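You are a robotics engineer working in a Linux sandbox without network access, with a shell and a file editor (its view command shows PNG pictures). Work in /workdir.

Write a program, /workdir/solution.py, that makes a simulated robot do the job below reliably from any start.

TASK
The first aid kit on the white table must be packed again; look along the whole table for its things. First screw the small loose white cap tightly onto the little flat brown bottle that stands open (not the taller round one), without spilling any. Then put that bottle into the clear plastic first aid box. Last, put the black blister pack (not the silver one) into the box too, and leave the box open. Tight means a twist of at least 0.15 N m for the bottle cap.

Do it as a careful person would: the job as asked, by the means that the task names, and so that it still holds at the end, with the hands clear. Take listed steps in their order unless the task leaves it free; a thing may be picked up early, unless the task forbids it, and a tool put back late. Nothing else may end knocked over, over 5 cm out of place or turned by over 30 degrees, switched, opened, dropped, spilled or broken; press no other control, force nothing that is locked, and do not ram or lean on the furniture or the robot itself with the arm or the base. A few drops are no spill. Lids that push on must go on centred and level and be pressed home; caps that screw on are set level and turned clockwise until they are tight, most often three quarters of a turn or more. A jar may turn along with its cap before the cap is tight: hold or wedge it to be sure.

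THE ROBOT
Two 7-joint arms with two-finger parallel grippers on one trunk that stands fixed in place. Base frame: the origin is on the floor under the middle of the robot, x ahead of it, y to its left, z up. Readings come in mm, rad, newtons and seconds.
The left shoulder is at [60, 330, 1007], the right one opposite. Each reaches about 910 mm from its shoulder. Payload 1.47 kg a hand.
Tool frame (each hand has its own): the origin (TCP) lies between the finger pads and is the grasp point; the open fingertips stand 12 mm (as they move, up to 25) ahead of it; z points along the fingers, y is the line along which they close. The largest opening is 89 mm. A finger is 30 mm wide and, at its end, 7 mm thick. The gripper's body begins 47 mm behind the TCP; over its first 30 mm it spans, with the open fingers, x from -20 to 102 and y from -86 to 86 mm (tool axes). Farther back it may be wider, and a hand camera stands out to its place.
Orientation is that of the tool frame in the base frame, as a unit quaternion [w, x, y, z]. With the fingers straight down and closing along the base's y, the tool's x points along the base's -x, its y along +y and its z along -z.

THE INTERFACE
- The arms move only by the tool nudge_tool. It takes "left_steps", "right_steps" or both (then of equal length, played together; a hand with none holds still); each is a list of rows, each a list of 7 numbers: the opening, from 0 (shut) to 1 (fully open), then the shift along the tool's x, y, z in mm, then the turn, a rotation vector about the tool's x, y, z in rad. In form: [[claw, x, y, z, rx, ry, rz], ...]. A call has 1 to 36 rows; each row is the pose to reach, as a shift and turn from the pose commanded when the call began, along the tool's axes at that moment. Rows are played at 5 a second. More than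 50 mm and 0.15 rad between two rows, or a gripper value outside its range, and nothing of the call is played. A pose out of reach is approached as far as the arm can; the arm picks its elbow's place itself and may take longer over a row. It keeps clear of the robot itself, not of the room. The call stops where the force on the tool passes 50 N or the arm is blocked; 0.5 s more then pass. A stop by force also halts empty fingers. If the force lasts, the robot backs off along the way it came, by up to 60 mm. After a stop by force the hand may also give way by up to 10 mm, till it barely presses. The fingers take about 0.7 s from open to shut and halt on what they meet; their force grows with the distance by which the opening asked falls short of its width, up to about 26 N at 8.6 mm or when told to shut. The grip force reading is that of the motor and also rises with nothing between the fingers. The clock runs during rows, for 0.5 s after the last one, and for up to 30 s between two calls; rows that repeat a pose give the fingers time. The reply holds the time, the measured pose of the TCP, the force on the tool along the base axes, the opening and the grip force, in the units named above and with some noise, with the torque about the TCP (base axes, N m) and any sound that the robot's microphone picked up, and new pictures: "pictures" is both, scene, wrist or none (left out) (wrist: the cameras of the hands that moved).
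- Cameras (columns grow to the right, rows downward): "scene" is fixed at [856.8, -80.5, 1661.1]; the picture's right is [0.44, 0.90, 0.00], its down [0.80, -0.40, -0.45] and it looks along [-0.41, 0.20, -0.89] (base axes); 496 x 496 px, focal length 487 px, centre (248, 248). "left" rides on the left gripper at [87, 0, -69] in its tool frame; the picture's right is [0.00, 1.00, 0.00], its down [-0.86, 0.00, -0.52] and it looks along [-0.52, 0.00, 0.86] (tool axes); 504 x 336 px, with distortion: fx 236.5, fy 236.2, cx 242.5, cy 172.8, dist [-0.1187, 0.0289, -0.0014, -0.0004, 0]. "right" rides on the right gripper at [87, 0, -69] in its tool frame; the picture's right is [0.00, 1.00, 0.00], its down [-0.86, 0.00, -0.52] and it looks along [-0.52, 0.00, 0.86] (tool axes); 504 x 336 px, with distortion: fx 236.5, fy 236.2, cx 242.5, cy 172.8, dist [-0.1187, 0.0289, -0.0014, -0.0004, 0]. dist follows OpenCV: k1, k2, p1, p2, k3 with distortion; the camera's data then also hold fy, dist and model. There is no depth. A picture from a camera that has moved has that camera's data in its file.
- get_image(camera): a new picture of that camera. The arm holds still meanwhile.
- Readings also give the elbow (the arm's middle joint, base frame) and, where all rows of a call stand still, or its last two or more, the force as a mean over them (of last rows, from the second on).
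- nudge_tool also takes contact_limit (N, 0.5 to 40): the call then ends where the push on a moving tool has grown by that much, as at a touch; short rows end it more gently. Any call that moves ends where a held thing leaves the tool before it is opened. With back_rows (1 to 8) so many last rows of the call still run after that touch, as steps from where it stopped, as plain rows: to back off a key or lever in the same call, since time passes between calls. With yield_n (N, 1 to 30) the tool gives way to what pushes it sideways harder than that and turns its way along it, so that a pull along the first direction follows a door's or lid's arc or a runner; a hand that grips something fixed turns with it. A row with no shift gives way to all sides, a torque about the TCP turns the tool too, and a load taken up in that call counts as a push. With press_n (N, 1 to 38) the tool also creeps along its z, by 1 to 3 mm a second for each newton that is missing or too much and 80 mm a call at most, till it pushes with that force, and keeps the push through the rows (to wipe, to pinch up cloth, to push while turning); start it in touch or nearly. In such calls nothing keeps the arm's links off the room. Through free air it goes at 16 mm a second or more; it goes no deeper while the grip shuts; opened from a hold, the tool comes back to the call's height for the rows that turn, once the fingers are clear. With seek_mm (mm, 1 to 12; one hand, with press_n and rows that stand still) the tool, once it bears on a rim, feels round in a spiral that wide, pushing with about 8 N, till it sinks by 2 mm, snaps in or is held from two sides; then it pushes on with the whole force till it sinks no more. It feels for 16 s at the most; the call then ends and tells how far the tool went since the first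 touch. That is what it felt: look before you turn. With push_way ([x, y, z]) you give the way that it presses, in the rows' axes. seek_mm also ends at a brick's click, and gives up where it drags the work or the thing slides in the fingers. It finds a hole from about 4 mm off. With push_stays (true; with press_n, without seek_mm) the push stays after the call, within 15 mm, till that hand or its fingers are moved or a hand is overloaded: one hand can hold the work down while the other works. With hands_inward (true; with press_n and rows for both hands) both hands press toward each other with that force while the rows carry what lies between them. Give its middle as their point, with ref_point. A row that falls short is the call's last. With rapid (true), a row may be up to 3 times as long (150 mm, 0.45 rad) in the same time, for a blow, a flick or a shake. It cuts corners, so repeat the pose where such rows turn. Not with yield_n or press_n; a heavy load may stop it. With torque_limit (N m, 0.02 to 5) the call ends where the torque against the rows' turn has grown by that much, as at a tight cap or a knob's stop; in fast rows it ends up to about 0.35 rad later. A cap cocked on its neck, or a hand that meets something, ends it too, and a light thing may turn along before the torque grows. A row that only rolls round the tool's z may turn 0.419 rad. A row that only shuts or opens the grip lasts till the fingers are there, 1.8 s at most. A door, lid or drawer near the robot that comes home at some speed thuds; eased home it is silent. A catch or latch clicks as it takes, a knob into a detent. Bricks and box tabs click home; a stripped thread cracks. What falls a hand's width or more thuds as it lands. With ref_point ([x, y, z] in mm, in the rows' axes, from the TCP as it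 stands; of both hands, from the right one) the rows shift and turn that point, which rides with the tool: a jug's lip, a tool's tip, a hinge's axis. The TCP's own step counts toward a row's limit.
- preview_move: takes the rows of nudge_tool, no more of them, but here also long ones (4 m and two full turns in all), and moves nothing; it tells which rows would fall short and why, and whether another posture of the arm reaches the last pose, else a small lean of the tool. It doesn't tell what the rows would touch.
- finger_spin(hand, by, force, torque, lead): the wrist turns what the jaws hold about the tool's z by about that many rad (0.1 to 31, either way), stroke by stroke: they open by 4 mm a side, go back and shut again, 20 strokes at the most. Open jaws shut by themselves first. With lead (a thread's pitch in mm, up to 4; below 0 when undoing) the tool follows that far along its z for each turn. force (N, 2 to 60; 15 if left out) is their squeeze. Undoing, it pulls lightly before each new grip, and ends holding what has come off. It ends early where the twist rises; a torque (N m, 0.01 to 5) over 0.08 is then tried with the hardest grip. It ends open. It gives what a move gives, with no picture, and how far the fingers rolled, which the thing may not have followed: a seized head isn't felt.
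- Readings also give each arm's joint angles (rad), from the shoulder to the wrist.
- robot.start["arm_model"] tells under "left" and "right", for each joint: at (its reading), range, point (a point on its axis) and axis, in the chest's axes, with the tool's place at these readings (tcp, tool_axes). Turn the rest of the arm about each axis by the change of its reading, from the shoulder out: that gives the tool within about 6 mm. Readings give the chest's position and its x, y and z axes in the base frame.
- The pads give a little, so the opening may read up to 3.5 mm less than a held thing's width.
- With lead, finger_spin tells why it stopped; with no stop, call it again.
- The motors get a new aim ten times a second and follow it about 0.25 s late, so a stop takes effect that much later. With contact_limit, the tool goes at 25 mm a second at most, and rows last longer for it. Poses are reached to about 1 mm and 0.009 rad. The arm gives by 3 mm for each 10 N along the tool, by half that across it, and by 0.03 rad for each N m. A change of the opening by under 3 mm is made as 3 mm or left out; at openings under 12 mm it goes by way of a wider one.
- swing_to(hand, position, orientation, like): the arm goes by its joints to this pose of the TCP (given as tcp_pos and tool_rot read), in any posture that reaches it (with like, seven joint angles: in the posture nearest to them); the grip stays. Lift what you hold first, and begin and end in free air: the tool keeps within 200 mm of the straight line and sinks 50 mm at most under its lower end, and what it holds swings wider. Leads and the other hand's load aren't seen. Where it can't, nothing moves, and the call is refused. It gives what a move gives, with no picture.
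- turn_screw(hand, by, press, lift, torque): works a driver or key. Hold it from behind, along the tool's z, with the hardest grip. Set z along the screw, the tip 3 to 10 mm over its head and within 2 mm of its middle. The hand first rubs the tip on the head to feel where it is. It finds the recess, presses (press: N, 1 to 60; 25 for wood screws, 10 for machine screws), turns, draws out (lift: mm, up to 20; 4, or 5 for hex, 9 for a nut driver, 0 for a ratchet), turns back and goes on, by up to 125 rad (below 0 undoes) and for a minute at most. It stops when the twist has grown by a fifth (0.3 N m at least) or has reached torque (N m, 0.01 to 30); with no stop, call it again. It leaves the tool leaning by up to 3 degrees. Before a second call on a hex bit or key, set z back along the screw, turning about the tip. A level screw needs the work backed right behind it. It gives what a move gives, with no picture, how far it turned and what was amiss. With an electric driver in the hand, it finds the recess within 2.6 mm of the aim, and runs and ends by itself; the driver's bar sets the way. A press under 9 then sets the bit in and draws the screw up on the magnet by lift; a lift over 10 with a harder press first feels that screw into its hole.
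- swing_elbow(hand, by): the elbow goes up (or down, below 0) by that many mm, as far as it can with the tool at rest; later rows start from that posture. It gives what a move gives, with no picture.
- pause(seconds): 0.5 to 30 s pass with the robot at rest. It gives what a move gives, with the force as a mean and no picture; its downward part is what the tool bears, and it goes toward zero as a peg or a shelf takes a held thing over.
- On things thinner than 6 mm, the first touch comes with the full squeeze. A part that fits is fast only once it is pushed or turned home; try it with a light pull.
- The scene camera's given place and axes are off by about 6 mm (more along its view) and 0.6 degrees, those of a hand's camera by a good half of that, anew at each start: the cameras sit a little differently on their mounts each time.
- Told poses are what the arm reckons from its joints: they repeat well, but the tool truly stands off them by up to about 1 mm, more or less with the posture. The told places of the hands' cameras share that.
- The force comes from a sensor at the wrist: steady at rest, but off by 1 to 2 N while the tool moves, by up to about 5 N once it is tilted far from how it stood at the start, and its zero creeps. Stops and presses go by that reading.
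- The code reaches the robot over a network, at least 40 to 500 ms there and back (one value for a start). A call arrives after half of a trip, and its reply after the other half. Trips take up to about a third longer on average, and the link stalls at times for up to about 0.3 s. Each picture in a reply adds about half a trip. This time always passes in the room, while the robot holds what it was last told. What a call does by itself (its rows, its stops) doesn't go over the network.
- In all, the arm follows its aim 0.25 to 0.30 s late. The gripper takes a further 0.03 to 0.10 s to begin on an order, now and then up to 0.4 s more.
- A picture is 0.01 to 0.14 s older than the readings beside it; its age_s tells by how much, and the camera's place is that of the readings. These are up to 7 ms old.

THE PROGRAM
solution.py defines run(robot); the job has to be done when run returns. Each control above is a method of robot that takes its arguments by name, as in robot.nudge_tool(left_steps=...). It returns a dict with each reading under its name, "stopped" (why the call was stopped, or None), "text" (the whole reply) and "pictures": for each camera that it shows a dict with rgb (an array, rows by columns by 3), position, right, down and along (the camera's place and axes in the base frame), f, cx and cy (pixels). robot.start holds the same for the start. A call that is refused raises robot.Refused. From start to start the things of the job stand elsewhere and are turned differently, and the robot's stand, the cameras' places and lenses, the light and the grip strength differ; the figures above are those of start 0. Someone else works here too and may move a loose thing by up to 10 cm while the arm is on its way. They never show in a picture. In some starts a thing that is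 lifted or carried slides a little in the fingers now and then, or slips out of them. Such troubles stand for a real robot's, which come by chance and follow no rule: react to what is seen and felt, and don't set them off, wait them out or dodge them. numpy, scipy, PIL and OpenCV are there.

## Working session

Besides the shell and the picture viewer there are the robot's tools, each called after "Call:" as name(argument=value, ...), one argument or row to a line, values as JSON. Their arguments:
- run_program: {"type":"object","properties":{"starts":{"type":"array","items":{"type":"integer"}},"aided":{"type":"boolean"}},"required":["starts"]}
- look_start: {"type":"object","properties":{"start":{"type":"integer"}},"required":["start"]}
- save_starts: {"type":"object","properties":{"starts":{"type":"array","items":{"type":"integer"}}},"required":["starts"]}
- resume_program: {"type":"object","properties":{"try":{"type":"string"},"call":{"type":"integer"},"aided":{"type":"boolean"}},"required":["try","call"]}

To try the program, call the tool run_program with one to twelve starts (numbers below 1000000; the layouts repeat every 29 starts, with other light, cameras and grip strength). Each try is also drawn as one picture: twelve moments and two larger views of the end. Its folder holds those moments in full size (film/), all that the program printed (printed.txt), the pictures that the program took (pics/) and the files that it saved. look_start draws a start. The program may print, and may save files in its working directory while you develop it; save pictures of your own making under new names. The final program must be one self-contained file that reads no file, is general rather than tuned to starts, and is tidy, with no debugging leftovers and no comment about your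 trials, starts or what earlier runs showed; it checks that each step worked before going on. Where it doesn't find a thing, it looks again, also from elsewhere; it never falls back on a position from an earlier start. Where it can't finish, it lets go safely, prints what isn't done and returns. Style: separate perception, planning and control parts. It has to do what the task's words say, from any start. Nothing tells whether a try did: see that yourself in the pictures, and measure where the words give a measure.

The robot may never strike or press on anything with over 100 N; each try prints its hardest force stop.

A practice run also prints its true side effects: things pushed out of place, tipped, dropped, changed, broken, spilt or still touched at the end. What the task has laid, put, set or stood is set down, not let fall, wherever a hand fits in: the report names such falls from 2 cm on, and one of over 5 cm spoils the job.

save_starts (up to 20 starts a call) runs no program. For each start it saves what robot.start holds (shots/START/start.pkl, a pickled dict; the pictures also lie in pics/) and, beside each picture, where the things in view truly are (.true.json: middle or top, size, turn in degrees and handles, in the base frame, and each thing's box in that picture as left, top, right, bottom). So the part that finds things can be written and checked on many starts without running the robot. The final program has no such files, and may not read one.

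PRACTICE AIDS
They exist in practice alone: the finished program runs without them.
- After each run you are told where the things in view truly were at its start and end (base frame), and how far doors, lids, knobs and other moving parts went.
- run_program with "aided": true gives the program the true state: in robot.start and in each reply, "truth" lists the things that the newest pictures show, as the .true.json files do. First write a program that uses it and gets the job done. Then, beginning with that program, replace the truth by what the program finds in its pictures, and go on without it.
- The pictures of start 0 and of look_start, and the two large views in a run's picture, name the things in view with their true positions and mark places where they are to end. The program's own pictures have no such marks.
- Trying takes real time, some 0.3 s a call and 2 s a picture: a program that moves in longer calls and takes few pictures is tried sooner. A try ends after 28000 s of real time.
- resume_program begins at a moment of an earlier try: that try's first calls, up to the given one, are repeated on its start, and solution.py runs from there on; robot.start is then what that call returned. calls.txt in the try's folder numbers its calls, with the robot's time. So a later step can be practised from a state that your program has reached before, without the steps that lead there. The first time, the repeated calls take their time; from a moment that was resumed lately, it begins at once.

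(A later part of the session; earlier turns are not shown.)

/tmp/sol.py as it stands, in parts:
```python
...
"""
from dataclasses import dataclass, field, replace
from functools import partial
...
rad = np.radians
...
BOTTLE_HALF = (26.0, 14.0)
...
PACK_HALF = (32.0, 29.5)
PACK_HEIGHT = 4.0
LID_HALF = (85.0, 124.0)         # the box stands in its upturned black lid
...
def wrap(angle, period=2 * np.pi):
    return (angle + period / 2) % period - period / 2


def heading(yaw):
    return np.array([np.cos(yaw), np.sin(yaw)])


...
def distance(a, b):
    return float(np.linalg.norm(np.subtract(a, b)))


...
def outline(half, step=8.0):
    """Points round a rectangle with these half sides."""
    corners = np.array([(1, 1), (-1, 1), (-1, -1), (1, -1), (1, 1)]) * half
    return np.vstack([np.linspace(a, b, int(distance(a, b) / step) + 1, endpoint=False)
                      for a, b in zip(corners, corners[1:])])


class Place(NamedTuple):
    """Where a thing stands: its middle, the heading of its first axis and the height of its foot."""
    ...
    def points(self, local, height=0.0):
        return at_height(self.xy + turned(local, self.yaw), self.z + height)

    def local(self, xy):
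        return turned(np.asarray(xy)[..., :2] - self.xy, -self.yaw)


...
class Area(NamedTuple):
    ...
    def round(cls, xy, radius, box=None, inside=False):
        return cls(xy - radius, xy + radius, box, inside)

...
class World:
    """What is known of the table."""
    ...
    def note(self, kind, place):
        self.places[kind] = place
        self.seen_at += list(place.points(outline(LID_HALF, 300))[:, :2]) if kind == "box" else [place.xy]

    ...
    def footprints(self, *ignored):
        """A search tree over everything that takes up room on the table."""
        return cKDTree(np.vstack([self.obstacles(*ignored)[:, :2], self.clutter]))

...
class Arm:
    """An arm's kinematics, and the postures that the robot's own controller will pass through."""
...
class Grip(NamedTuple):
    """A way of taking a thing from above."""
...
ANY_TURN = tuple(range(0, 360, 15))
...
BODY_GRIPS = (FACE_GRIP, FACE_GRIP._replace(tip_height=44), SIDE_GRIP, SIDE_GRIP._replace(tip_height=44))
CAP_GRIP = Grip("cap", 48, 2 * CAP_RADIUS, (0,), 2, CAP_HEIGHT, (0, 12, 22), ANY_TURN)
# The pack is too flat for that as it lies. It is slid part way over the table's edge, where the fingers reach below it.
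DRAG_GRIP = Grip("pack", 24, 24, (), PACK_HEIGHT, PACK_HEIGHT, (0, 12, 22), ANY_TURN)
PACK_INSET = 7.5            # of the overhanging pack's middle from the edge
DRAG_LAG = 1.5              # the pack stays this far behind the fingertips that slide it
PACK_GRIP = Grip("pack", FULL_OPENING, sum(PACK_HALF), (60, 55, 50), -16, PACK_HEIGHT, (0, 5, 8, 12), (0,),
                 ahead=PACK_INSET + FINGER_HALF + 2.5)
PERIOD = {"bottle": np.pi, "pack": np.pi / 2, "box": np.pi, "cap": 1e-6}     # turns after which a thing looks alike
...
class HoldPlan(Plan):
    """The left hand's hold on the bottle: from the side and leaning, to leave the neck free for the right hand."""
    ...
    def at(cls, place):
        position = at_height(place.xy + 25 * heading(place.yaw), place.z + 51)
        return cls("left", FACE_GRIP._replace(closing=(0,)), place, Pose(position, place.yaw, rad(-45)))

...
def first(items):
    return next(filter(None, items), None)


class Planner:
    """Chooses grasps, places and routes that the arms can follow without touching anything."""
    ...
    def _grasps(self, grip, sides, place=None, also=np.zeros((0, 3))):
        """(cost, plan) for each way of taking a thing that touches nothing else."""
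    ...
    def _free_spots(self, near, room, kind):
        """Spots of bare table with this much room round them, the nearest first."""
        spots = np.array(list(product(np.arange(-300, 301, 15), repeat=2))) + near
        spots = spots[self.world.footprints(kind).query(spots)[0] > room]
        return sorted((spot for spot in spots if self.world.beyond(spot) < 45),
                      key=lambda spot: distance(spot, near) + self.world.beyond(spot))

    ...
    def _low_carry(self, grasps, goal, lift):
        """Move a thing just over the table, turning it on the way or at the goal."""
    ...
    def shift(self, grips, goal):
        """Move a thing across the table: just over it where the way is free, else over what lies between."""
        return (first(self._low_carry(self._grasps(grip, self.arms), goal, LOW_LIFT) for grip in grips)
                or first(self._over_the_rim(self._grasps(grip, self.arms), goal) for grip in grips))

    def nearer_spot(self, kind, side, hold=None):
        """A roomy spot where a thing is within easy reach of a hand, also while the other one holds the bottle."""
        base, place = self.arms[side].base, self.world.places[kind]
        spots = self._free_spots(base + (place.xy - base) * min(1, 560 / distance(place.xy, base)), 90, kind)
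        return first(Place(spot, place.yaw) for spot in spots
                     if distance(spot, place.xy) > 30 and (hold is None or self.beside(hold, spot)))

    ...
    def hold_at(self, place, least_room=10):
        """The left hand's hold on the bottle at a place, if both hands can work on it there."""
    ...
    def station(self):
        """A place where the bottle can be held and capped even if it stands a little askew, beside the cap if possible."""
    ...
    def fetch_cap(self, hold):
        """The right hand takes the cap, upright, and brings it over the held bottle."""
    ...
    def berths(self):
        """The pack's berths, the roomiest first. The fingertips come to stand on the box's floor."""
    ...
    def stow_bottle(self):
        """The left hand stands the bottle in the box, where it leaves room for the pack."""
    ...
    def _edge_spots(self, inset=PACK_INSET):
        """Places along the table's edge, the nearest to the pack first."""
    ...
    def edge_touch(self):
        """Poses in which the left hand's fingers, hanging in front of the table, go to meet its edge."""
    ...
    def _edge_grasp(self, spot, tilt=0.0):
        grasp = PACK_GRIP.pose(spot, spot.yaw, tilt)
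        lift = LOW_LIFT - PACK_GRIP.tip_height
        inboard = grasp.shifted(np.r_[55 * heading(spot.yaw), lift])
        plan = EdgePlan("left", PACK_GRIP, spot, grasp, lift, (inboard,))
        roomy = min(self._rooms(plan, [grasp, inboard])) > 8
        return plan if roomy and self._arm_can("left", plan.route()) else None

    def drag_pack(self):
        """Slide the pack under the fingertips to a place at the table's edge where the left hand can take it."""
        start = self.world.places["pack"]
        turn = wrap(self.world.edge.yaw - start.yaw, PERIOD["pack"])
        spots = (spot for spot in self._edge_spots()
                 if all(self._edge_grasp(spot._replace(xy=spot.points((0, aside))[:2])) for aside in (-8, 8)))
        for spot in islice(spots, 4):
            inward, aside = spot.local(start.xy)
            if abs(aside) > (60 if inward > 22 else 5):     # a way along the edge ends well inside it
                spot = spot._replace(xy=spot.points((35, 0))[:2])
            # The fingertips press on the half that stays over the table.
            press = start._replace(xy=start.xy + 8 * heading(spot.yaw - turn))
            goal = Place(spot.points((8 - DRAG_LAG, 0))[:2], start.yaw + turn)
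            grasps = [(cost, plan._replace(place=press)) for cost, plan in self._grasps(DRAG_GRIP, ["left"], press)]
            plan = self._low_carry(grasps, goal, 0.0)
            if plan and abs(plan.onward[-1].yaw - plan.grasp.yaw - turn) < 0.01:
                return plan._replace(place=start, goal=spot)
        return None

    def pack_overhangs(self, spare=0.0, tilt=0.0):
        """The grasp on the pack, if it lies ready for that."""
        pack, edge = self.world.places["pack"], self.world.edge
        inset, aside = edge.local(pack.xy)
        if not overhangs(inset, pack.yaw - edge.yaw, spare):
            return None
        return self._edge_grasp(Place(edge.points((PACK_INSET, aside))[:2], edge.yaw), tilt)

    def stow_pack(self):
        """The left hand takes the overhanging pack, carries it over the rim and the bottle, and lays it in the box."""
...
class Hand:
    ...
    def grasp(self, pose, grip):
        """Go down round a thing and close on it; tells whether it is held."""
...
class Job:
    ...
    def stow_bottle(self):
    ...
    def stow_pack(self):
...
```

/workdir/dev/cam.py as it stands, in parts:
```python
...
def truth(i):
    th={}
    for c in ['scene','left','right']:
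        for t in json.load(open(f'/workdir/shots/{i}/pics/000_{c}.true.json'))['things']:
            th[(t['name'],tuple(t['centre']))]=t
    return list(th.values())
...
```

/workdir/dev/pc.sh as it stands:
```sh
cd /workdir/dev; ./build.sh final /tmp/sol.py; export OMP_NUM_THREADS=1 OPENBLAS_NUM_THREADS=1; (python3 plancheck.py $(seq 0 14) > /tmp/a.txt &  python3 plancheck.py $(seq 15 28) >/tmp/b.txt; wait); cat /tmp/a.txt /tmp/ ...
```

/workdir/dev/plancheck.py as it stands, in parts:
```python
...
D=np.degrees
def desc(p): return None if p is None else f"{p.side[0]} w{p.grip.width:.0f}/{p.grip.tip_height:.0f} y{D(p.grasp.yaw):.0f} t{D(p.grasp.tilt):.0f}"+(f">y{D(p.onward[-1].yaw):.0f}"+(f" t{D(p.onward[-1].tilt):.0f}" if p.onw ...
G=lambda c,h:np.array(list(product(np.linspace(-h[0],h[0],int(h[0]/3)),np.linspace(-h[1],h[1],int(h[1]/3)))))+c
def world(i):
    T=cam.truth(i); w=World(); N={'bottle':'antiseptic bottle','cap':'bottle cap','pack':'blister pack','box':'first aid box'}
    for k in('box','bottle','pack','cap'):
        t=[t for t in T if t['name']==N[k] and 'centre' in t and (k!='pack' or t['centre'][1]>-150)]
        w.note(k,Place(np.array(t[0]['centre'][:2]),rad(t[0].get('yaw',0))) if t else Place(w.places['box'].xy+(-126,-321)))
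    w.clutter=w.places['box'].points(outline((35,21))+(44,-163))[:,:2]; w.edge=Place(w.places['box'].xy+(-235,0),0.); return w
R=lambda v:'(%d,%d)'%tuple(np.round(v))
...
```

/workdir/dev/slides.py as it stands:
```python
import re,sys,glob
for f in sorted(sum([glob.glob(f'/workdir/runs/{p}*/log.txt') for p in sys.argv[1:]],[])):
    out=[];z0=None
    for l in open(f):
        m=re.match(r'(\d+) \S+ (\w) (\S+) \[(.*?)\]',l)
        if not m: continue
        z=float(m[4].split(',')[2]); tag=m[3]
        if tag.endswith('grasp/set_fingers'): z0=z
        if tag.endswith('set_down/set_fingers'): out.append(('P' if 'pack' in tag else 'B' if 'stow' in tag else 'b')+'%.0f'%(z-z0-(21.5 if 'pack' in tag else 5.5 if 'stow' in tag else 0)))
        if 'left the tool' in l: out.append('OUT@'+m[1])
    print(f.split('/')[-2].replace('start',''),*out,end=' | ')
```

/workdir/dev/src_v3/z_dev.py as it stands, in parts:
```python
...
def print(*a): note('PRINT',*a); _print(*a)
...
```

```bash
cd /workdir; python3 dev/slides.py 028 029 03; echo; grep -h "left the tool\|leaves the tool" runs/026_start1/log.txt runs/031_start13/log.txt | cut -c1-330; grep -n -B8 -A6 "left the tool" runs/031_start13/log.txt | cut -c1-200
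```

```text
028_2 b0 B4 P3 | 028_21 b4 B8 | 028_5 b5 B0 P3 | 028_9 b-0 B1 P1 | 029_2 b4 B0 P2 | 029_9 b-0 b0 B0 P1 | 030_0 b0 B0 P3 | 030_1 b3 B6 P1 | 030_3 b2 B7 P1 | 030_4 b0 B0 P2 | 030_5 b0 B0 P2 | 030_6 b0 B1 P1 | 030_7 b5 B10 P2 | 030_8 b0 B1 P4 | 031_10 b0 B1 P-1 | 031_11 b0 B0 P-0 | 031_12 b-0 B9 P0 | 031_13 b1 B12 OUT@158 P1 | 031_14 b6 B12 P2 | 031_15 b0 B0 P1 | 031_16 b6 B2 P-0 | 031_17 b-0 B1 P2 | 031_18 b-0 B0 P1 | 031_19 b5 B4 P1 | 032_13 b0 B3 P0 | 032_20 b0 B0 P-1 | 032_21 b0 B2 P1 | 032_22 b0 B7 P1 | 032_23 b-0 B2 P-0 | 032_24 b-1 B1 P1 | 032_25 b1 B10 P0 | 032_26 b0 B0 P-0 | 032_27 b0 B-7 B7 P1 | 032_28 b0 B0 P1 | 033_33 b5 B7 P0 | 033_37 b0 B1 P1 | 033_38 b0 b-0 | 033_49 b-0 B1 P0 | 033_51 b0 B0 P-0 | 033_56 b0 B1 P2 | 034_38 b6 B2 P0 | 034_67 b0 B0 | 035_125 b-0 B1 P0 | 035_62 b-0 B12 P8 | 035_66 b4 B6 P16 | 035_67 b-0 B1 P-0 | 035_68 b0 B1 P-0 | 035_70 b4 B0 P0 | 035_79 b0 B1 P1 | 035_96 b0 B0 P-0 | 
114 158.1 l experiment [538.9,338.0,770.1] y31 t40 F[0.8,0.6,-0.8] Tz0.0 w54.2/0.0 q[-0.0,0.3,0.0,2.4,-2.0,0.4,2.5] e329  hand): the held thing left the tool; the commanded pose is now the measu 
167 228.3 l experiment [537.4,344.8,780.3] y32 t40 F[0.8,0.2,-0.9] Tz0.03 w53.0/0.0 q[0.0,0.3,-0.0,2.4,-1.9,0.4,2.4] e328  hand): the held thing left the tool; the commanded pose is now the measu 
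190 260.6 l experiment [534.0,351.8,770.8] y35 t40 F[0.9,0.4,-0.7] Tz0.03 w53.4/0.1 q[0.0,0.3,-0.0,2.4,-1.9,0.4,2.5] e327  hand): the held thing left the tool; the commanded pose is now the measu 
158 325.2 l persist/stow_pack/transfer/carry/carry [549.9,374.6,826.9] y-0 t0 F[0.0,0.1,0.1] Tz-0.01 w59.1/0.0 q[0.1,0.3,-0.2,2.1,0.1,0.7,-0.1] e329  hand): the held thing left the tool; the commanded pose is now the measu 
180-151 persist/stow_pack/transfer/reach/still_there/look_again/view pic left
181-    # locate pack  [512.2, 382.2, 91.9] ERR [0.2, -0.8, -0.1] 0.2s
182-152 315.1 l persist/stow_pack/transfer/close_on/grasp/move [483.9,382.2,733.9] y0 t0 F[-0.2,0.0,0.4] Tz0.0 w88.8/0.1 q[0.0,0.3,-0.2,2.4,0.1,0.4,-0.2] e331  
183-153 316.7 l persist/stow_pack/transfer/close_on/grasp/set_fingers [484.9,382.6,735.2] y-0 t-0 F[-0.1,0.1,0.1] Tz0.0 w69.9/0.0 q[0.1,0.3,-0.2,2.4,0.1,0.4,-0.2] e331  
184-154 318.4 l persist/stow_pack/transfer/close_on/grasp/set_fingers [484.5,382.1,735.1] y0 t0 F[-0.4,0.2,2.6] Tz0.0 w63.9/16.0 q[0.1,0.3,-0.2,2.4,0.1,0.4,-0.2] e330  
185-155 319.9 l persist/stow_pack/transfer/carry/carry [483.4,383.4,755.3] y-0 t-0 F[-0.1,-0.5,-0.2] Tz-0.01 w63.9/15.4 q[0.1,0.3,-0.2,2.4,0.1,0.5,-0.2] e332  
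186-156 322.2 l persist/stow_pack/transfer/carry/carry [539.3,383.3,754.8] y0 t-0 F[-0.1,-0.2,-0.2] Tz0.0 w63.9/15.2 q[0.1,0.4,-0.2,2.2,0.1,0.6,-0.2] e330  
187-157 323.5 l persist/stow_pack/transfer/carry/carry [551.0,372.8,755.7] y-0 t0 F[0.2,0.1,0.0] Tz0.0 w63.9/15.4 q[0.1,0.4,-0.2,2.2,0.1,0.6,-0.2] e326  
188:158 325.2 l persist/stow_pack/transfer/carry/carry [549.9,374.6,826.9] y-0 t0 F[0.0,0.1,0.1] Tz-0.01 w59.1/0.0 q[0.1,0.3,-0.2,2.1,0.1,0.7,-0.1] e329  hand): the held thing left the tool; the comma
189-159 326.9 l persist/stow_pack/transfer/carry/carry/set_fingers [549.8,374.6,826.4] y-0 t-0 F[0.0,0.1,0.1] Tz-0.01 w59.1/0.1 q[0.1,0.3,-0.2,2.1,0.1,0.7,-0.1] e329  
190-    # PRINT Attempt 1: the black blister pack slipped out of the fingers.
191-160 328.5 l persist/let_go/set_fingers [549.8,374.6,826.4] y-0 t-0 F[0.0,-0.1,0.2] Tz-0.01 w81.2/0.1 q[0.1,0.3,-0.2,2.1,0.1,0.7,-0.1] e329  
192-161 329.8 l persist/let_go/park/withdraw/move [549.6,374.0,870.4] y-0 t0 F[-0.2,-0.2,0.1] Tz0.0 w81.2/0.0 q[0.1,0.2,-0.2,2.1,0.0,0.8,-0.1] e330  
193-162 331.4 l persist/let_go/park/withdraw/move [550.1,305.0,979.6] y-0 t0 F[0.1,0.2,0.4] Tz-0.01 w81.2/0.1 q[0.2,0.1,-0.1,1.9,0.0,1.1,0.0] e324  
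194-163 333.0 l persist/let_go/park/swing [429.8,320.3,1020.1] y-0 t0 F[0.0,0.3,0.8] Tz-0.01 w81.2/0.0 q[0.0,-0.4,-0.0,2.3,0.0,1.2,0.0] e332  
```

```bash
cd /workdir; ls runs/031_start13; cat runs/031_start13/printed.txt | cut -c1-400; echo; cat runs/035_start66/printed.txt | cut -c1-300; grep -n "stow_pack/transfer" runs/035_start66/log.txt | tail -22 | cut -c1-220
```

```text
calls.txt
film
film.png
log.txt
pics
printed.txt
shots.pkl
solution.py
The cap is tight: 0.26 N m after 355 degrees.
Attempt 1: the black blister pack slipped out of the fingers.
The kit is packed.

The cap is tight: 0.25 N m after 353 degrees.
The kit is packed.
171:143 277.6 l persist/stow_pack/transfer/reach/travel/withdraw/move [623.8,192.8,980.4] y-0 t25 F[-0.2,-0.3,0.2] Tz0.02 w88.9/0.0 q[0.3,0.1,-0.0,2.1,-0.2,0.6,0.4] e309  
172:144 279.2 l persist/stow_pack/transfer/reach/travel/swing [531.4,305.2,979.8] y0 t5 F[-0.2,-0.2,0.0] Tz-0.01 w88.9/0.1 q[0.2,-0.1,-0.1,2.1,-0.0,1.0,0.1] e330  
173:145 280.7 l persist/stow_pack/transfer/reach/travel/move [532.5,378.0,868.1] y-0 t5 F[-0.2,-0.1,0.4] Tz0.0 w88.9/0.0 q[0.1,0.1,-0.2,2.3,0.1,0.7,-0.1] e334  
174:146 persist/stow_pack/transfer/reach/look_and_adjust/look_again/view pic left
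176:147 283.1 l persist/stow_pack/transfer/reach/move [531.1,378.8,755.8] y-0 t5 F[-0.3,-0.1,0.1] Tz0.0 w88.9/0.0 q[-0.0,0.4,-0.1,2.3,0.1,0.4,-0.2] e340  
177:148 persist/stow_pack/transfer/reach/still_there/view pic left
179:149 285.9 l persist/stow_pack/transfer/close_on/grasp/move [532.4,379.0,736.6] y-0 t5 F[-0.1,-0.2,0.2] Tz0.0 w88.9/0.1 q[-0.1,0.4,-0.0,2.3,0.1,0.3,-0.2] e341  
180:150 287.4 l persist/stow_pack/transfer/close_on/grasp/set_fingers [532.4,379.1,735.8] y0 t5 F[-0.3,-0.2,0.2] Tz0.01 w69.9/0.1 q[-0.0,0.4,-0.0,2.3,0.1,0.3,-0.2] e341  
181:151 289.0 l persist/stow_pack/transfer/close_on/grasp/set_fingers [531.2,379.4,735.9] y-0 t5 F[-0.1,-0.3,0.8] Tz0.0 w63.7/18.2 q[-0.1,0.4,-0.0,2.3,0.1,0.3,-0.2] e343  
182:152 290.3 l persist/stow_pack/transfer/carry/carry [531.8,379.2,756.4] y0 t5 F[-0.1,0.0,-0.1] Tz-0.01 w63.7/17.8 q[-0.0,0.4,-0.1,2.3,0.1,0.4,-0.2] e340  
183:153 292.0 l persist/stow_pack/transfer/carry/carry [586.9,378.8,757.3] y-0 t5 F[-0.4,-0.2,0.0] Tz-0.01 w63.7/17.9 q[-0.0,0.5,-0.0,2.1,0.1,0.5,-0.1] e340  
184:154 293.1 l persist/stow_pack/transfer/carry/carry [598.3,368.5,756.4] y-0 t5 F[-0.3,0.0,0.1] Tz-0.01 w63.7/18.8 q[-0.0,0.5,-0.0,2.0,0.1,0.5,-0.1] e337  
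185:155 295.5 l persist/stow_pack/transfer/carry/carry [598.0,369.2,860.0] y0 t5 F[-0.3,-0.2,0.0] Tz0.0 w64.0/15.1 q[-0.0,0.3,-0.1,2.0,0.0,0.8,-0.1] e335  
186:156 299.8 l persist/stow_pack/transfer/carry/carry [779.7,215.3,861.2] y1 t5 F[-0.3,0.0,0.1] Tz-0.01 w64.0/14.8 q[0.2,1.0,-0.0,0.8,0.0,1.2,0.2] e284  
187:157 304.1 l persist/stow_pack/transfer/set_down [779.6,214.5,781.4] y0 t5 F[-0.3,-0.1,0.2] Tz-0.01 w64.0/14.9 q[0.2,1.1,-0.0,0.9,0.0,1.1,0.2] e281  
188:158 306.6 l persist/stow_pack/transfer/set_down [780.2,214.6,773.5] y0 t5 F[-0.3,0.0,-0.1] Tz0.0 w64.0/13.8 q[0.2,1.1,-0.0,0.9,0.0,1.0,0.2] e282  hand): the force on the tool changed by as much as was asked; the comm
189:159 308.2 l persist/stow_pack/transfer/set_down/set_fingers [780.3,214.4,773.9] y0 t5 F[-0.3,0.1,0.3] Tz0.0 w74.1/0.1 q[0.2,1.1,-0.0,0.9,0.0,1.1,0.2] e281  
190:160 310.7 l persist/stow_pack/transfer/move [780.2,214.8,874.0] y0 t5 F[-0.2,-0.1,0.2] Tz-0.01 w74.1/0.1 q[0.2,1.1,-0.0,0.7,0.0,1.3,0.2] e283  
```

```bash
cd /workdir/dev; python3 - <<'E'
p='src/c_planning.py'; s=open(p).read()
a=s.index("    def drag_pack(self):"); b=s.index("    def pack_overhangs(")
new='''    def _drag(self, spot):
        """Slide the pack to a place under the fingertips, which press on the half that stays over the table."""
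        start = self.world.places["pack"]
        turn = wrap(spot.yaw - start.yaw, PERIOD["pack"])
        press = start._replace(xy=start.xy + 8 * heading(spot.yaw - turn))
        goal = Place(spot.points((8 - DRAG_LAG, 0))[:2], start.yaw + turn)
        grasps = [(cost, plan._replace(place=press)) for cost, plan in self._grasps(DRAG_GRIP, ["left"], press)]
        plan = self._low_carry(grasps, goal, 0.0)
        if plan and abs(plan.onward[-1].yaw - plan.grasp.yaw - turn) < 0.01:
            return plan._replace(place=start, goal=spot)
        return None

    def _drag_goals(self):
        """Places at the table's edge where the left hand can take the pack; then roomy places on the way there."""
        start, edge = self.world.places["pack"], self.world.edge
        spots = (spot for spot in self._edge_spots()
                 if all(self._edge_grasp(spot._replace(xy=spot.points((0, aside))[:2])) for aside in (-8, 8)))
        for spot in islice(spots, 4):
            inward, aside = spot.local(start.xy)
            along_edge = abs(aside) > (60 if inward > 22 else 5)        # such a way ends well inside the edge
            yield spot._replace(xy=spot.points((35 * along_edge, 0))[:2])
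        inset, yaw = edge.local(start.xy)[0], edge.yaw + wrap(start.yaw - edge.yaw, PERIOD["pack"])
        spots = self._free_spots(start.xy - inset / 2 * heading(edge.yaw), 75, "pack")
        yield from islice((Place(spot, yaw) for spot in spots if 60 < edge.local(spot)[0] < inset - 40), 6)

    def drag_pack(self):
        return first(self._drag(spot) for spot in self._drag_goals())

'''
s=s[:a]+new+s[b:]
s=s.replace('DRAG_GRIP = Grip("pack", 24, 24, (), PACK_HEIGHT, PACK_HEIGHT, (0, 12, 22), ANY_TURN)','DRAG_GRIP = Grip("pack", 24, 24, (), PACK_HEIGHT, PACK_HEIGHT, (0, 12, 22, 30), ANY_TURN)')
open(p,'w').write(s)
E
./build.sh final /tmp/sol.py
cat > p/t23.py <<'E'
import sys; A=sys.argv[1:]; sys.argv=sys.argv[:1]; sys.path[:0]=['/workdir/dev']
from plancheck import *
i=23
S=cam.start(i); arms={s:Arm(S,s) for s in('left','right')}
for xy in [(820,385),(845,415),(835,400),(860,420),(800,440)]:
    w=world(i); P=Planner(arms,w); box=w.places['box']; del w.places['cap']; w.note('bottle',Place(box.xy+(39,-74),0.,735.5)); p0=w.places['pack']
    w.note('pack',Place(np.array(xy,float),p0.yaw)); out=[]; t0=time.time()
    for k in range(4):
        if P.pack_overhangs(2.0): break
        q=P.drag_pack(); out.append((desc(q),q and R(q.goal.xy)))
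        if not q: break
        w.note('pack',q.goal)
    print(xy,out,round(time.time()-t0),flush=True)
E
python3 p/t23.py; grep -h "slide_pack_to_edge/drag " /workdir/runs/03*/log.txt | grep -v " t-\?0 " | cut -c1-170 | head -20
```

```text
(820, 385) [(None, None)] 7
(845, 415) [('l w24/4 y-11 t22>y-11 n2', '(703,415)'), ('l w24/4 y34 t0>y60 n2', '(508,385)')] 19
(835, 400) [(None, None)] 11
(860, 420) [(None, None)] 15
(800, 440) [('l w24/4 y19 t12>y45 n2', '(508,380)')] 1
137 246.7 l persist/stow_pack/slide_pack_to_edge/drag [556.2,401.1,761.5] y101 t12 F[1.1,-0.1,3.7] Tz0.01 w23.6/0.1 q[0.1,0.5,-0.2,2.1,-0.2,0.6,1.8] e317  
138 249.1 l persist/stow_pack/slide_pack_to_edge/drag [513.6,401.4,761.6] y105 t12 F[0.9,-0.4,2.6] Tz0.01 w23.6/0.1 q[0.2,0.4,-0.3,2.3,-0.2,0.6,1.9] e317  
130 263.0 l persist/stow_pack/slide_pack_to_edge/drag [515.8,300.6,759.6] y0 t1 F[0.6,0.7,3.1] Tz0.01 w23.9/0.4 q[0.1,0.3,0.0,2.3,-0.0,0.5,0.1] e321  
134 263.8 l persist/stow_pack/slide_pack_to_edge/drag [565.2,379.1,758.7] y-30 t1 F[-0.8,0.1,5.8] Tz0.0 w23.7/0.1 q[-0.2,0.5,0.1,2.1,-0.1,0.6,-0.6] e359  
```

```bash
cd /workdir/dev; sed -i 's/PACK_HEIGHT, PACK_HEIGHT, (0, 12, 22, 30), ANY_TURN)/PACK_HEIGHT, PACK_HEIGHT, (0, 12, 22), ANY_TURN)/' src/c_planning.py; ./build.sh final /tmp/sol.py; python3 -m pyflakes /tmp/sol.py 2>&1 | head; python3 - <<'E'
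import ast,re,collections
s=open('/tmp/sol.py').read(); t=ast.parse(s)
names=set()
for n in ast.walk(t):
    if isinstance(n,(ast.FunctionDef,ast.ClassDef)): names.add(n.name)
    if isinstance(n,ast.Name) and isinstance(n.ctx,ast.Store): names.add(n.id)
    if isinstance(n,ast.Attribute) and isinstance(n.ctx,ast.Store): names.add(n.attr)
    if isinstance(n,(ast.Import,ast.ImportFrom)): names|={a.asname or a.name for a in n.names}
c=collections.Counter(re.findall(r'\w+',s))
print([n for n in names if c[n]<2])
# unused args
for n in ast.walk(t):
    if isinstance(n,ast.FunctionDef):
        used={m.id for m in ast.walk(n) if isinstance(m,ast.Name)}
        u=[a.arg for a in n.args.args if a.arg not in used and a.arg not in('self','cls')]
        if u: print(n.name,u)
print(max(map(len,s.splitlines())), sum(len(l)>125 for l in s.splitlines()), len(s.splitlines()))
E
(./pc.sh 2>&1 | cut -c1-200 | head -32)
```

```text
python3.13: No module named pyflakes
['NECK_RADIUS', 'replace']
find_box ['near']
129 6 1830
0 (736,211) W (585,-5) | r w28/34 y77 t0>y116 n2 | cap True | B l w28/34 y-64 t12>y1 n5 5s (38,-74) 3 | T True | D l w24/4 y-7 t0>y0 n2 (-226,115) | P l w62/-16 y0 t0>y1 n5 (20,-2) 4 6s
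1 (686,261) W (540,55) | r w28/34 y58 t0>y116 n2 | cap True | B l w28/34 y-64 t0>y1 n5 5s (38,-74) 3 | T True | D l w24/4 y13 t0>y-30 n2 (-225,136) | P l w62/-16 y0 t0>y1 n5 (20,-2) 4 7s
2 (736,211) W (555,-20) | l w28/34 y-73 t0>y-64 n2 | cap True | B l w28/34 y-64 t12>y1 n5 4s (38,-74) 3 | T True | D l w24/4 y11 t0>y45 n2 (-224,184) | P l w62/-16 y0 t0>y1 n5 (20,-2) 4 6s
3 (736,211) W (555,-20) | r w28/34 y59 t0>y116 n3 | cap True | B l w28/34 y-64 t12>y1 n5 4s (38,-74) 3 | T True | D l w24/4 y7 t0>y15 n2 (-224,190) | P l w62/-16 y0 t0>y1 n5 (20,-2) 4 6s
4 (636,211) W (495,-5) | r w52/34 y15 t12>y26 n3 | cap True | B l w28/34 y-64 t0>y1 n5 4s (38,-74) 3 | T True | D l w24/4 y13 t0>y15 n2 (-192,34) | D l w24/4 y-45 t0>y-45 n2 (-227,35) | P l w62/-16 y0
5 (686,211) W (540,-5) | l w28/34 y-26 t0>y-64 n2 | cap True | B l w28/34 y-64 t0>y1 n5 4s (38,-74) 3 | T True | D l w24/4 y-15 t0>y-45 n2 (-227,55) | P l w62/-16 y0 t0>y1 n5 (20,-2) 4 6s
6 (736,211) W (585,-5) | r w28/34 y52 t0>y116 n2 | cap True | B l w28/34 y-64 t12>y1 n5 4s (38,-74) 3 | T True | D l w24/4 y-6 t0>y15 n2 (-227,33) | P l w62/-16 y0 t0>y1 n5 (20,-2) 4 5s
7 (686,211) W (540,-5) | r w28/34 y53 t0>y116 n3 | cap True | B l w28/34 y-64 t0>y1 n5 4s (38,-74) 3 | T True | D l w24/4 y24 t0>y60 n2 (-226,113) | P l w62/-16 y0 t0>y1 n5 (20,-2) 4 6s
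8 (786,211) W (570,-20) | l w28/34 y52 t0>y116 n2 | cap True | B l w28/44 y-64 t22>y1 n5 3s (38,-74) 4 | T True | D l w24/4 y13 t0>y-15 n2 (-224,189) | P l w62/-16 y0 t5>y1 n5 (20,-2) 4 4s
9 (536,211) W (660,-35) | r w28/34 y-13 t0>y-92 n2 | cap True | B l w28/34 y-92 t0>y-179 n5 4s (38,-74) 3 | T True | D l w24/4 y16 t0>y45 n2 (-195,-135) | D l w24/4 y-45 t0>y-45 n2 (-230,-134) | P l w
10 (786,261) W (570,-5) | r w28/34 y63 t0>y116 n2 | cap True | B l w28/44 y-64 t22>y1 n5 3s (38,-74) 4 | T True | D l w24/4 y8 t0>y-15 n2 (-224,191) | P l w62/-16 y0 t5>y1 n5 (23,-2) 4 5s
11 (736,211) W (555,-20) | l w28/34 y-108 t0>y-64 n2 | cap True | B l w28/34 y-64 t12>y1 n5 4s (38,-74) 3 | T True | D l w24/4 y-3 t0>y-30 n2 (-225,158) | P l w62/-16 y0 t0>y1 n5 (20,-2) 4 6s
12 (636,211) W (495,-5) | l w52/34 y2 t0>y26 n3 | cap True | B l w28/34 y-64 t0>y1 n5 4s (38,-74) 3 | T True | D l w24/4 y16 t0>y45 n2 (-192,23) | D l w24/4 y-45 t0>y-45 n2 (-227,24) | P l w62/-16 y0 
13 (736,211) W (570,-5) | r w28/34 y31 t0>y116 n2 | cap True | B l w28/34 y-64 t12>y1 n5 4s (38,-74) 3 | T True | D l w24/4 y-4 t0>y-30 n2 (-226,100) | P l w62/-16 y0 t0>y1 n5 (20,-2) 4 5s
14 (786,211) W (570,-20) | r w28/34 y69 t0>y116 n3 | cap True | B l w28/44 y-64 t22>y1 n5 3s (38,-74) 4 | T True | D l w24/4 y17 t0>y45 n2 (-225,140) | P l w62/-16 y0 t5>y1 n5 (20,-2) 4 4s
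15 (736,211) W (570,-5) | l w28/34 y-52 t0>y-64 n2 | cap True | B l w28/34 y-64 t12>y1 n5 5s (38,-74) 3 | T True | D l w24/4 y7 t0>y30 n2 (-224,185) | P l w62/-16 y0 t0>y1 n5 (20,-2) 4 7s
16 (786,211) W (585,-20) | l w28/34 y-59 t22>y-64 n2 | cap True | B l w28/44 y-64 t22>y1 n5 3s (38,-74) 4 | T True | D l w24/4 y-4 t0>y-0 n2 (-226,95) | P l w62/-16 y0 t5>y1 n5 (20,-2) 4 5s
17 (786,211) W (585,-20) | l w28/34 y34 t0>y116 n2 | cap True | B l w28/44 y-64 t22>y1 n5 3s (38,-74) 4 | T True | D l w24/4 y32 t0>y75 n2 (-225,127) | P l w62/-16 y0 t5>y1 n5 (20,-2) 4 5s
18 (686,211) W (540,-5) | l w28/34 y38 t0>y116 n2 | cap True | B l w28/34 y-64 t0>y1 n5 5s (38,-74) 3 | T True | D l w24/4 y14 t0>y-15 n2 (-225,170) | P l w62/-16 y0 t0>y1 n5 (20,-2) 4 6s
19 (736,211) W (585,-5) | r w28/34 y-36 t0>y-64 n3 | cap True | B l w28/34 y-64 t12>y1 n5 4s (38,-74) 3 | T True | D l w24/4 y24 t0>y15 n2 (-225,124) | P l w62/-16 y0 t0>y1 n5 (20,-2) 4 5s
20 (736,261) W (570,40) | l w52/34 y19 t0>y26 n2 | cap True | B l w28/34 y-64 t12>y1 n5 4s (38,-74) 3 | T True | D l w24/4 y-22 t0>y-45 n2 (-225,164) | P l w62/-16 y0 t0>y1 n5 (20,-2) 4 6s
21 (736,211) W (585,-5) | r w28/34 y60 t30>y116 n3 | cap True | B l w28/34 y-64 t12>y1 n5 4s (38,-74) 3 | T True | D l w24/4 y3 t0>y45 n2 (-226,98) | P l w62/-16 y0 t0>y1 n5 (20,-2) 4 5s
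22 (686,211) W (540,-5) | l w28/34 y19 t0>y-64 n2 | cap True | B l w28/34 y-64 t0>y1 n5 4s (38,-74) 3 | T True | D l w24/4 y4 t0>y-30 n2 (-225,167) | P l w62/-16 y0 t0>y1 n5 (20,-2) 4 6s
23 (736,211) W (600,-5) | r w28/34 y-70 t0>y-64 n3 | cap True | B l w28/34 y-64 t12>y1 n5 4s (38,-74) 3 | T True | D l w24/4 y79 t12>y105 n2 (-224,191) | P l w62/-16 y0 t0>y1 n5 (20,-2) 4 6s
24 (736,261) W (570,40) | l w28/34 y24 t0>y-64 n2 | cap True | B l w28/34 y-64 t12>y1 n5 4s (38,-74) 3 | T True | D l w24/4 y-2 t0>y0 n2 (-227,45) | P l w62/-16 y0 t0>y1 n5 (20,-2) 4 6s
25 (736,211) W (570,-5) | l w28/34 y-1 t0>y-64 n2 | cap True | B l w28/34 y-64 t12>y1 n5 4s (38,-74) 3 | T True | D l w24/4 y-26 t0>y-60 n2 (-224,189) | P l w62/-16 y0 t0>y1 n5 (20,-2) 4 5s
26 (686,211) W (540,-5) | l w28/34 y4 t0>y-64 n2 | cap True | B l w28/34 y-64 t0>y1 n5 4s (38,-74) 3 | T True | D l w24/4 y7 t0>y45 n2 (-225,171) | P l w62/-16 y0 t0>y1 n5 (20,-2) 4 6s
27 (736,211) W (570,-5) | l w28/34 y-21 t0>y-64 n2 | cap True | B l w28/34 y-64 t12>y1 n5 4s (38,-74) 3 | T True | D l w24/4 y-2 t0>y0 n2 (-226,93) | P l w62/-16 y0 t0>y1 n5 (20,-2) 4 5s
28 (686,211) W (540,-5) | r w28/34 y25 t0>y-64 n3 | cap True | B l w28/34 y-64 t0>y1 n5 4s (38,-74) 3 | T True | D l w24/4 y-51 t0>y-90 n2 (-224,184) | P l w62/-16 y0 t0>y1 n5 (20,-2) 4 6s
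```

```bash
cd /workdir/dev; sed -i '/^NECK_RADIUS/d; s/from dataclasses import dataclass, field, replace/from dataclasses import dataclass, field/' src/a_head.py; ./build.sh final /tmp/sol.py; cat > p/t24.py <<'E'
import sys; A=sys.argv[1:]; sys.argv=sys.argv[:1]; sys.path[:0]=['/workdir/dev']
from plancheck import *
for i in range(29):
    w=world(i); b=w.places['box']; S=cam.start(i); T=cam.truth(i)
    print(i,R(b.xy),round(D(b.yaw)),*[k+R(w.places[k].xy-b.xy)+str(round(D(w.places[k].yaw))) for k in('bottle','cap','pack')],np.round(S['chest position']),[t['name'][:8]+R(np.array(t['centre'][:2])-b.xy) for t in T if 'centre' in t and t['name'] not in('antiseptic bottle','bottle cap','first aid box','first aid lid','surgical tape roll','gauze bandage','cotton wool roll') and distance(t['centre'][:2],w.places['pack'].xy)>2])
E
python3 p/t24.py
```

```text
0 (736,211) 1 bottle(-96,-259)-103 cap(-126,-321)0 pack(-144,111)-7 [   0.   -0. 1007.] ['contents(-151,-556)', 'blister (-41,-521)']
1 (686,261) 1 bottle(-146,-264)58 cap(-126,-321)0 pack(-153,162)-47 [   0.   -0. 1007.] ['contents(-151,-556)']
2 (736,211) 1 bottle(-200,-42)-73 cap(-126,-321)0 pack(-20,210)146 [  -0.    0. 1007.] ['contents(-151,-556)', 'blister (-41,-521)']
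3 (736,211) 1 bottle(-184,-337)-121 cap(-126,-321)0 pack(-146,186)82 [   0.    0. 1007.] ['contents(-151,-556)', 'blister (-41,-521)']
4 (636,211) 1 bottle(110,-254)-75 cap(-126,-321)0 pack(-180,181)88 [   0.    0. 1007.] ['contents(-151,-556)']
5 (686,211) 1 bottle(-155,-35)154 cap(-126,-321)0 pack(-161,51)-150 [  -0.   -0. 1007.] ['crepe ba(44,-163)', 'contents(-151,-556)', 'wipe sac(108,96)', 'blister (-41,-521)']
6 (736,211) 1 bottle(-57,-220)52 cap(-126,-321)0 pack(-145,29)69 [  -0.    0. 1007.] ['contents(-151,-556)', 'blister (-41,-521)']
7 (686,211) 1 bottle(-146,-413)-127 cap(-126,-321)0 pack(-191,109)-126 [   0.   -0. 1007.] ['contents(-151,-556)', 'blister (-41,-521)', 'Monday l(36,-533)', 'tweezer (-29,-602)']
8 (786,211) 1 bottle(-187,-32)52 cap(-126,-321)0 pack(-100,215)-62 [  -0.    0. 1007.] ['crepe ba(44,-163)', 'contents(-151,-556)']
9 (536,211) 1 bottle(96,-384)-13 cap(-126,-321)0 pack(-173,192)61 [   0.   -0. 1007.] ['hand gel(-174,-836)', 'lid(-176,-931)', 'lid(-81,-801)', 'hand gel(-176,-826)', 'water bo(-176,-931)', 'medicine(-81,-801)', 'rubber s(-186,-736)', 'tumbler(-86,-911)', 'inspecti(-81,-696)', 'digital (76,-840)']
10 (786,261) 1 bottle(-197,-216)63 cap(-126,-321)0 pack(-100,217)-67 [   0.    0. 1007.] []
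11 (736,211) 1 bottle(-190,-103)72 cap(-126,-321)0 pack(-154,154)117 [   0.   -0. 1007.] []
12 (636,211) 1 bottle(-118,-88)92 cap(-126,-321)0 pack(-181,185)61 [   0.    0. 1007.] ['crepe ba(44,-163)', 'blister (-41,-521)', 'Monday l(36,-533)', 'Tuesday (62,-532)', 'gauze sw(157,-75)', 'Wednesda(88,-531)', 'contents(-151,-556)', 'plaster (132,-39)']
13 (736,211) 1 bottle(-102,-250)-149 cap(-126,-321)0 pack(-164,96)116 [  -0.   -0. 1007.] []
14 (786,211) 1 bottle(-48,-446)69 cap(-126,-321)0 pack(-179,136)152 [   0.    0. 1007.] ['hand gel(-174,-836)', 'lid(-176,-931)', 'hand gel(-176,-826)', 'water bo(-176,-931)', 'rubber s(-186,-736)', 'lid(-81,-801)', 'medicine(-81,-801)']
15 (736,211) 1 bottle(-141,15)-52 cap(-126,-321)0 pack(-180,181)-113 [  -0.   -0. 1007.] []
16 (786,211) 1 bottle(-37,-180)121 cap(-126,-321)0 pack(-163,91)176 [  -0.   -0. 1007.] []
17 (786,211) 1 bottle(-162,-59)-146 cap(-126,-321)0 pack(-169,123)137 [   0.   -0. 1007.] []
18 (686,211) 1 bottle(-151,-9)-142 cap(-126,-321)0 pack(-198,166)-151 [   0.   -0. 1007.] []
19 (736,211) 1 bottle(-10,-434)144 cap(-126,-321)0 pack(-158,120)-171 [   0.   -0. 1007.] ['contents(-151,-556)', 'blister (-41,-521)', 'rubber s(-186,-736)']
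20 (736,261) 1 bottle(-124,-42)109 cap(-126,-321)0 pack(-111,190)-67 [   0.   -0. 1007.] ['contents(-151,-556)', 'crepe ba(44,-163)', 'blister (-41,-521)']
21 (736,211) 1 bottle(48,-237)-120 cap(-126,-321)0 pack(-155,94)138 [  -0.    0. 1007.] []
22 (686,211) 1 bottle(-162,-115)19 cap(-126,-321)0 pack(-183,163)124 [  -0.   -0. 1007.] []
23 (736,211) 1 bottle(-65,-394)110 cap(-126,-321)0 pack(25,187)-116 [  -0.    0. 1007.] ['contents(-151,-556)']
24 (736,261) 1 bottle(-123,-163)24 cap(-126,-321)0 pack(-174,41)-92 [   0.   -0. 1007.] ['contents(-151,-556)', 'blister (-41,-521)']
25 (736,211) 1 bottle(-177,-11)-1 cap(-126,-321)0 pack(-116,185)124 [   0.   -0. 1007.] []
26 (686,211) 1 bottle(-170,-14)-176 cap(-126,-321)0 pack(-189,167)52 [  -0.    0. 1007.] ['crepe ba(44,-163)']
27 (736,211) 1 bottle(-180,-72)-21 cap(-126,-321)0 pack(-154,89)178 [   0.   -0. 1007.] ['contents(-151,-556)', 'crepe ba(44,-163)']
28 (686,211) 1 bottle(-104,-443)-155 cap(-126,-321)0 pack(-83,180)-141 [   0.   -0. 1007.] ['crepe ba(44,-163)']
```

```bash
cd /workdir/dev; cat > p/t25.py <<'E'
import sys; A=sys.argv[1:]; sys.argv=sys.argv[:1]; sys.path[:0]=['/workdir/dev']
from plancheck import *
rng=np.random.default_rng(int(A[0])); n=0
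S=cam.start(0); arms={s:Arm(S,s) for s in('left','right')}
def draw(w,half,lo,hi):
    box=w.places['box']
    while True:
        p=Place(box.xy+rng.uniform(lo,hi),rng.uniform(0,7)); pts=p.points(outline(half)); loc=box.local(pts)
        if np.min(np.max(np.abs(loc)-LID_HALF,axis=1))>12 and w.footprints().query(pts[:,:2])[0].min()>15 and p.xy[0]<790 and not (abs(loc.mean(0)-(44,-163))<(35,21)).all(): return p
for trial in range(int(A[1])):
    w=World(); box=Place(np.array([rng.choice([536,586,636,686,736,786.],p=[.1,.1,.15,.2,.25,.2]),rng.choice([161,211,261.],p=[.1,.65,.25])]),rad(1)); w.note('box',box); w.note('cap',Place(box.xy+(-126,-321)))
    w.clutter=box.points(outline((35,21))+(44,-163))[:,:2]; w.edge=Place(box.xy+(-235,0),0.)
    w.note('bottle',draw(w,BOTTLE_HALF,(-200,-450),(115,20))); w.note('pack',draw(w,PACK_HALF,(-200,25),(30,220)))
    P=Planner(arms,w); out=['box',R(box.xy)]+[k+R(w.places[k].xy-box.xy)+str(round(D(w.places[k].yaw))) for k in('bottle','pack')]; ok=False
    while True:
        hold=P.hold_at(w.places['bottle'])
        if not hold:
            st=P.station(); out+=['W',st and R(st.xy)]
            if not st: break
            p=P.shift(BODY_GRIPS,st); out+=[desc(p)]
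            if not p: break
            w.note('bottle',st); hold=HoldPlan.at(st)
        if not P.fetch_cap(hold):
            g=P.nearer_spot('cap','right',hold); p=g and P.shift([CAP_GRIP],g); out+=['| capmove',g and R(g.xy),desc(p)]
            if not p: break
            w.note('cap',g); hold=P.hold_at(w.places['bottle'])
            if not hold or not P.fetch_cap(hold): out+=['nofetch']; break
        del w.places['cap']
        w.contents=box.points(np.vstack([G((-47,-81),(13,21)),G((-42,6),(14,35)),G((0,77),(55,18))]))[:,:2]; p=P.stow_bottle(); out+=['| B',desc(p)]
        if not p:
            g=P.nearer_spot('bottle','left'); p=g and P.shift(BODY_GRIPS,g); out+=['| near',g and R(g.xy),desc(p)]
            if not p: break
            w.note('bottle',g); p=P.stow_bottle(); out+=['| B',desc(p)]
            if not p: break
        w.note('bottle',p.goal); out+=['| T',bool(P.edge_touch())]
        if not out[-1]: break
        for k in range(5):
            if P.pack_overhangs(2.0): break
            q=P.drag_pack(); out+=['| D',desc(q)]
            if not q: break
            w.note('pack',q.goal)
        p=P.stow_pack(); out+=['| P',desc(p)]; ok=bool(p); break
    n+=ok
    if not ok or '| capmove' in out or '| near' in out: print('OK ' if ok else 'BAD',*out,flush=True)
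print(n,'of',A[1])
E
(timeout 560 python3 p/t25.py 0 50 > /tmp/m0.txt 2>&1 & timeout 560 python3 p/t25.py 1 50 > /tmp/m1.txt 2>&1; wait); cut -c1-260 /tmp/m0.txt /tmp/m1.txt
```

```text
OK  box (586,261) bottle(-24,-444)286 pack(-183,73)230 | capmove (685,-195) r w23/2 y30 t0>y30 n3 | B l w28/34 y-74 t12>y1 n5 | T True | D l w24/4 y5 t0>y45 n2 | D l w24/4 y-30 t0>y-30 n2 | P l w62/-16 y0 t0>y1 n5
BAD box (786,161) bottle(-196,-223)73 pack(-99,176)201 W (570,-20) r w28/34 y73 t0>y116 n2 | B l w28/44 y-64 t22>y1 n5 | T True | D l w24/4 y81 t0>y60 n2 | P None
49 of 50
OK  box (686,211) bottle(-84,-398)82 pack(-67,214)311 | capmove (710,-215) r w23/2 y75 t0>y75 n3 | B l w28/34 y-98 t22>y1 n5 | T True | D l w24/4 y11 t0>y-30 n2 | P l w62/-16 y0 t0>y1 n5
OK  box (736,211) bottle(-141,-266)93 pack(-154,218)304 | capmove (700,-107) r w23/2 y105 t12>y105 n2 | B l w28/34 y-87 t12>y1 n5 | T True | D l w24/4 y4 t0>y-30 n2 | P l w62/-16 y0 t0>y1 n5
OK  box (636,261) bottle(-53,-322)115 pack(18,213)259 | capmove (705,-60) r w23/2 y30 t12>y30 n5 | B l w28/34 y-65 t0>y1 n5 | T True | D l w24/4 y19 t0>y30 n2 | P l w62/-16 y0 t0>y1 n5
OK  box (586,211) bottle(-19,-388)287 pack(-34,182)109 | capmove (685,-185) r w23/2 y60 t0>y60 n3 | B l w28/34 y-73 t12>y1 n5 | T True | D l w24/4 y-71 t0>y-90 n3 | D l w24/4 y-45 t0>y-45 n2 | P l w62/-16 y0 t0>y1 n5
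OK  box (636,211) bottle(-91,-411)261 pack(-2,205)375 | capmove (660,-230) r w23/2 y75 t0>y75 n3 | B l w28/34 y-99 t12>y-179 n5 | T True | D l w24/4 y0 t0>y-15 n3 | D l w24/4 y-45 t0>y-45 n2 | P l w62/-16 y0 t0>y1 n5
50 of 50
```

```bash
cd /workdir/dev; cat > p/t26.py <<'E'
import sys; A=sys.argv[1:]; sys.argv=sys.argv[:1]; sys.path[:0]=['/workdir/dev']
from plancheck import *
import sol
S=cam.start(0); arms={s:Arm(S,s) for s in('left','right')}
for tilts in [(0,5,8,12),(0,5,8,12,16)]:
  sol.PACK_GRIP=sol.PACK_GRIP._replace(tilts=tilts)
  for bxy in [(786,161),(736,161),(836,261),(736,111),(486,211),(686,311)]:
    w=World(); box=Place(np.array(bxy,float),rad(1)); w.note('box',box); w.edge=Place(box.xy+(-235,0),0.); w.clutter=box.points(outline((35,21))+(44,-163))[:,:2]
    w.note('bottle',Place(np.array([570.,-20]),rad(116))); w.note('pack',Place(box.xy+(-150,150),.3)); P=Planner(arms,w); out=[tilts,bxy]
    w.contents=box.points(np.vstack([G((-47,-81),(13,21)),G((-42,6),(14,35)),G((0,77),(55,18))]))[:,:2]; p=P.stow_bottle(); out+=['| B',desc(p),len(P.berths())]
    w.note('bottle',p.goal if p else Place(box.xy+(38,-74),0.,735.5))
    for k in range(5):
        if P.pack_overhangs(2.0): break
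        q=P.drag_pack(); out+=['| D',desc(q)]
        if not q: break
        w.note('pack',q.goal)
    p=P.stow_pack(); b=P.berths(); out+=['| P',desc(p),len(b),b and round(b[0].room,1),b and D(b[0].release.tilt)]
    print(*out,flush=True)
E
python3 p/t26.py
```

```text
(0, 5, 8, 12) (786, 161) | B l w28/44 y-64 t22>y1 n5 38 | D l w24/4 y2 t0>y-15 n2 | P None 13 2.6 8.0
(0, 5, 8, 12) (736, 161) | B l w28/34 y-64 t12>y1 n5 93 | D l w24/4 y2 t0>y-15 n2 | P l w62/-16 y0 t0>y1 n5 9 4.0 0.0
(0, 5, 8, 12) (836, 261) | B None 0 | D l w24/4 y2 t0>y-15 n2 | P None 0 [] []
(0, 5, 8, 12) (736, 111) | B l w28/34 y-64 t22>y1 n5 79 | D l w24/4 y2 t0>y-15 n2 | P l w62/-16 y0 t0>y1 n5 10 3.0 0.0
(0, 5, 8, 12) (486, 211) | B l w28/34 y-64 t0>y1 n5 96 | D l w24/4 y2 t0>y-15 n2 | D l w24/4 y-45 t0>y-45 n2 | P l w62/-16 y0 t0>y1 n5 12 4.0 0.0
(0, 5, 8, 12) (686, 311) | B l w28/34 y-64 t0>y1 n5 96 | D l w24/4 y2 t0>y-15 n2 | P l w62/-16 y0 t0>y1 n5 16 4.0 0.0
(0, 5, 8, 12, 16) (786, 161) | B l w28/44 y-64 t22>y1 n5 38 | D l w24/4 y2 t0>y-15 n2 | P None 13 2.6 8.0
(0, 5, 8, 12, 16) (736, 161) | B l w28/34 y-64 t12>y1 n5 93 | D l w24/4 y2 t0>y-15 n2 | P l w62/-16 y0 t0>y1 n5 9 4.0 0.0
(0, 5, 8, 12, 16) (836, 261) | B l w28/44 y-64 t22>y1 n5 18 | D l w24/4 y2 t0>y-15 n2 | P None 10 1.8 16.0
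(0, 5, 8, 12, 16) (736, 111) | B l w28/34 y-64 t22>y1 n5 79 | D l w24/4 y2 t0>y-15 n2 | P l w62/-16 y0 t0>y1 n5 10 3.0 0.0
(0, 5, 8, 12, 16) (486, 211) | B l w28/34 y-64 t0>y1 n5 96 | D l w24/4 y2 t0>y-15 n2 | D l w24/4 y-45 t0>y-45 n2 | P l w62/-16 y0 t0>y1 n5 12 4.0 0.0
(0, 5, 8, 12, 16) (686, 311) | B l w28/34 y-64 t0>y1 n5 96 | D l w24/4 y2 t0>y-15 n2 | P l w62/-16 y0 t0>y1 n5 16 4.0 0.0
```

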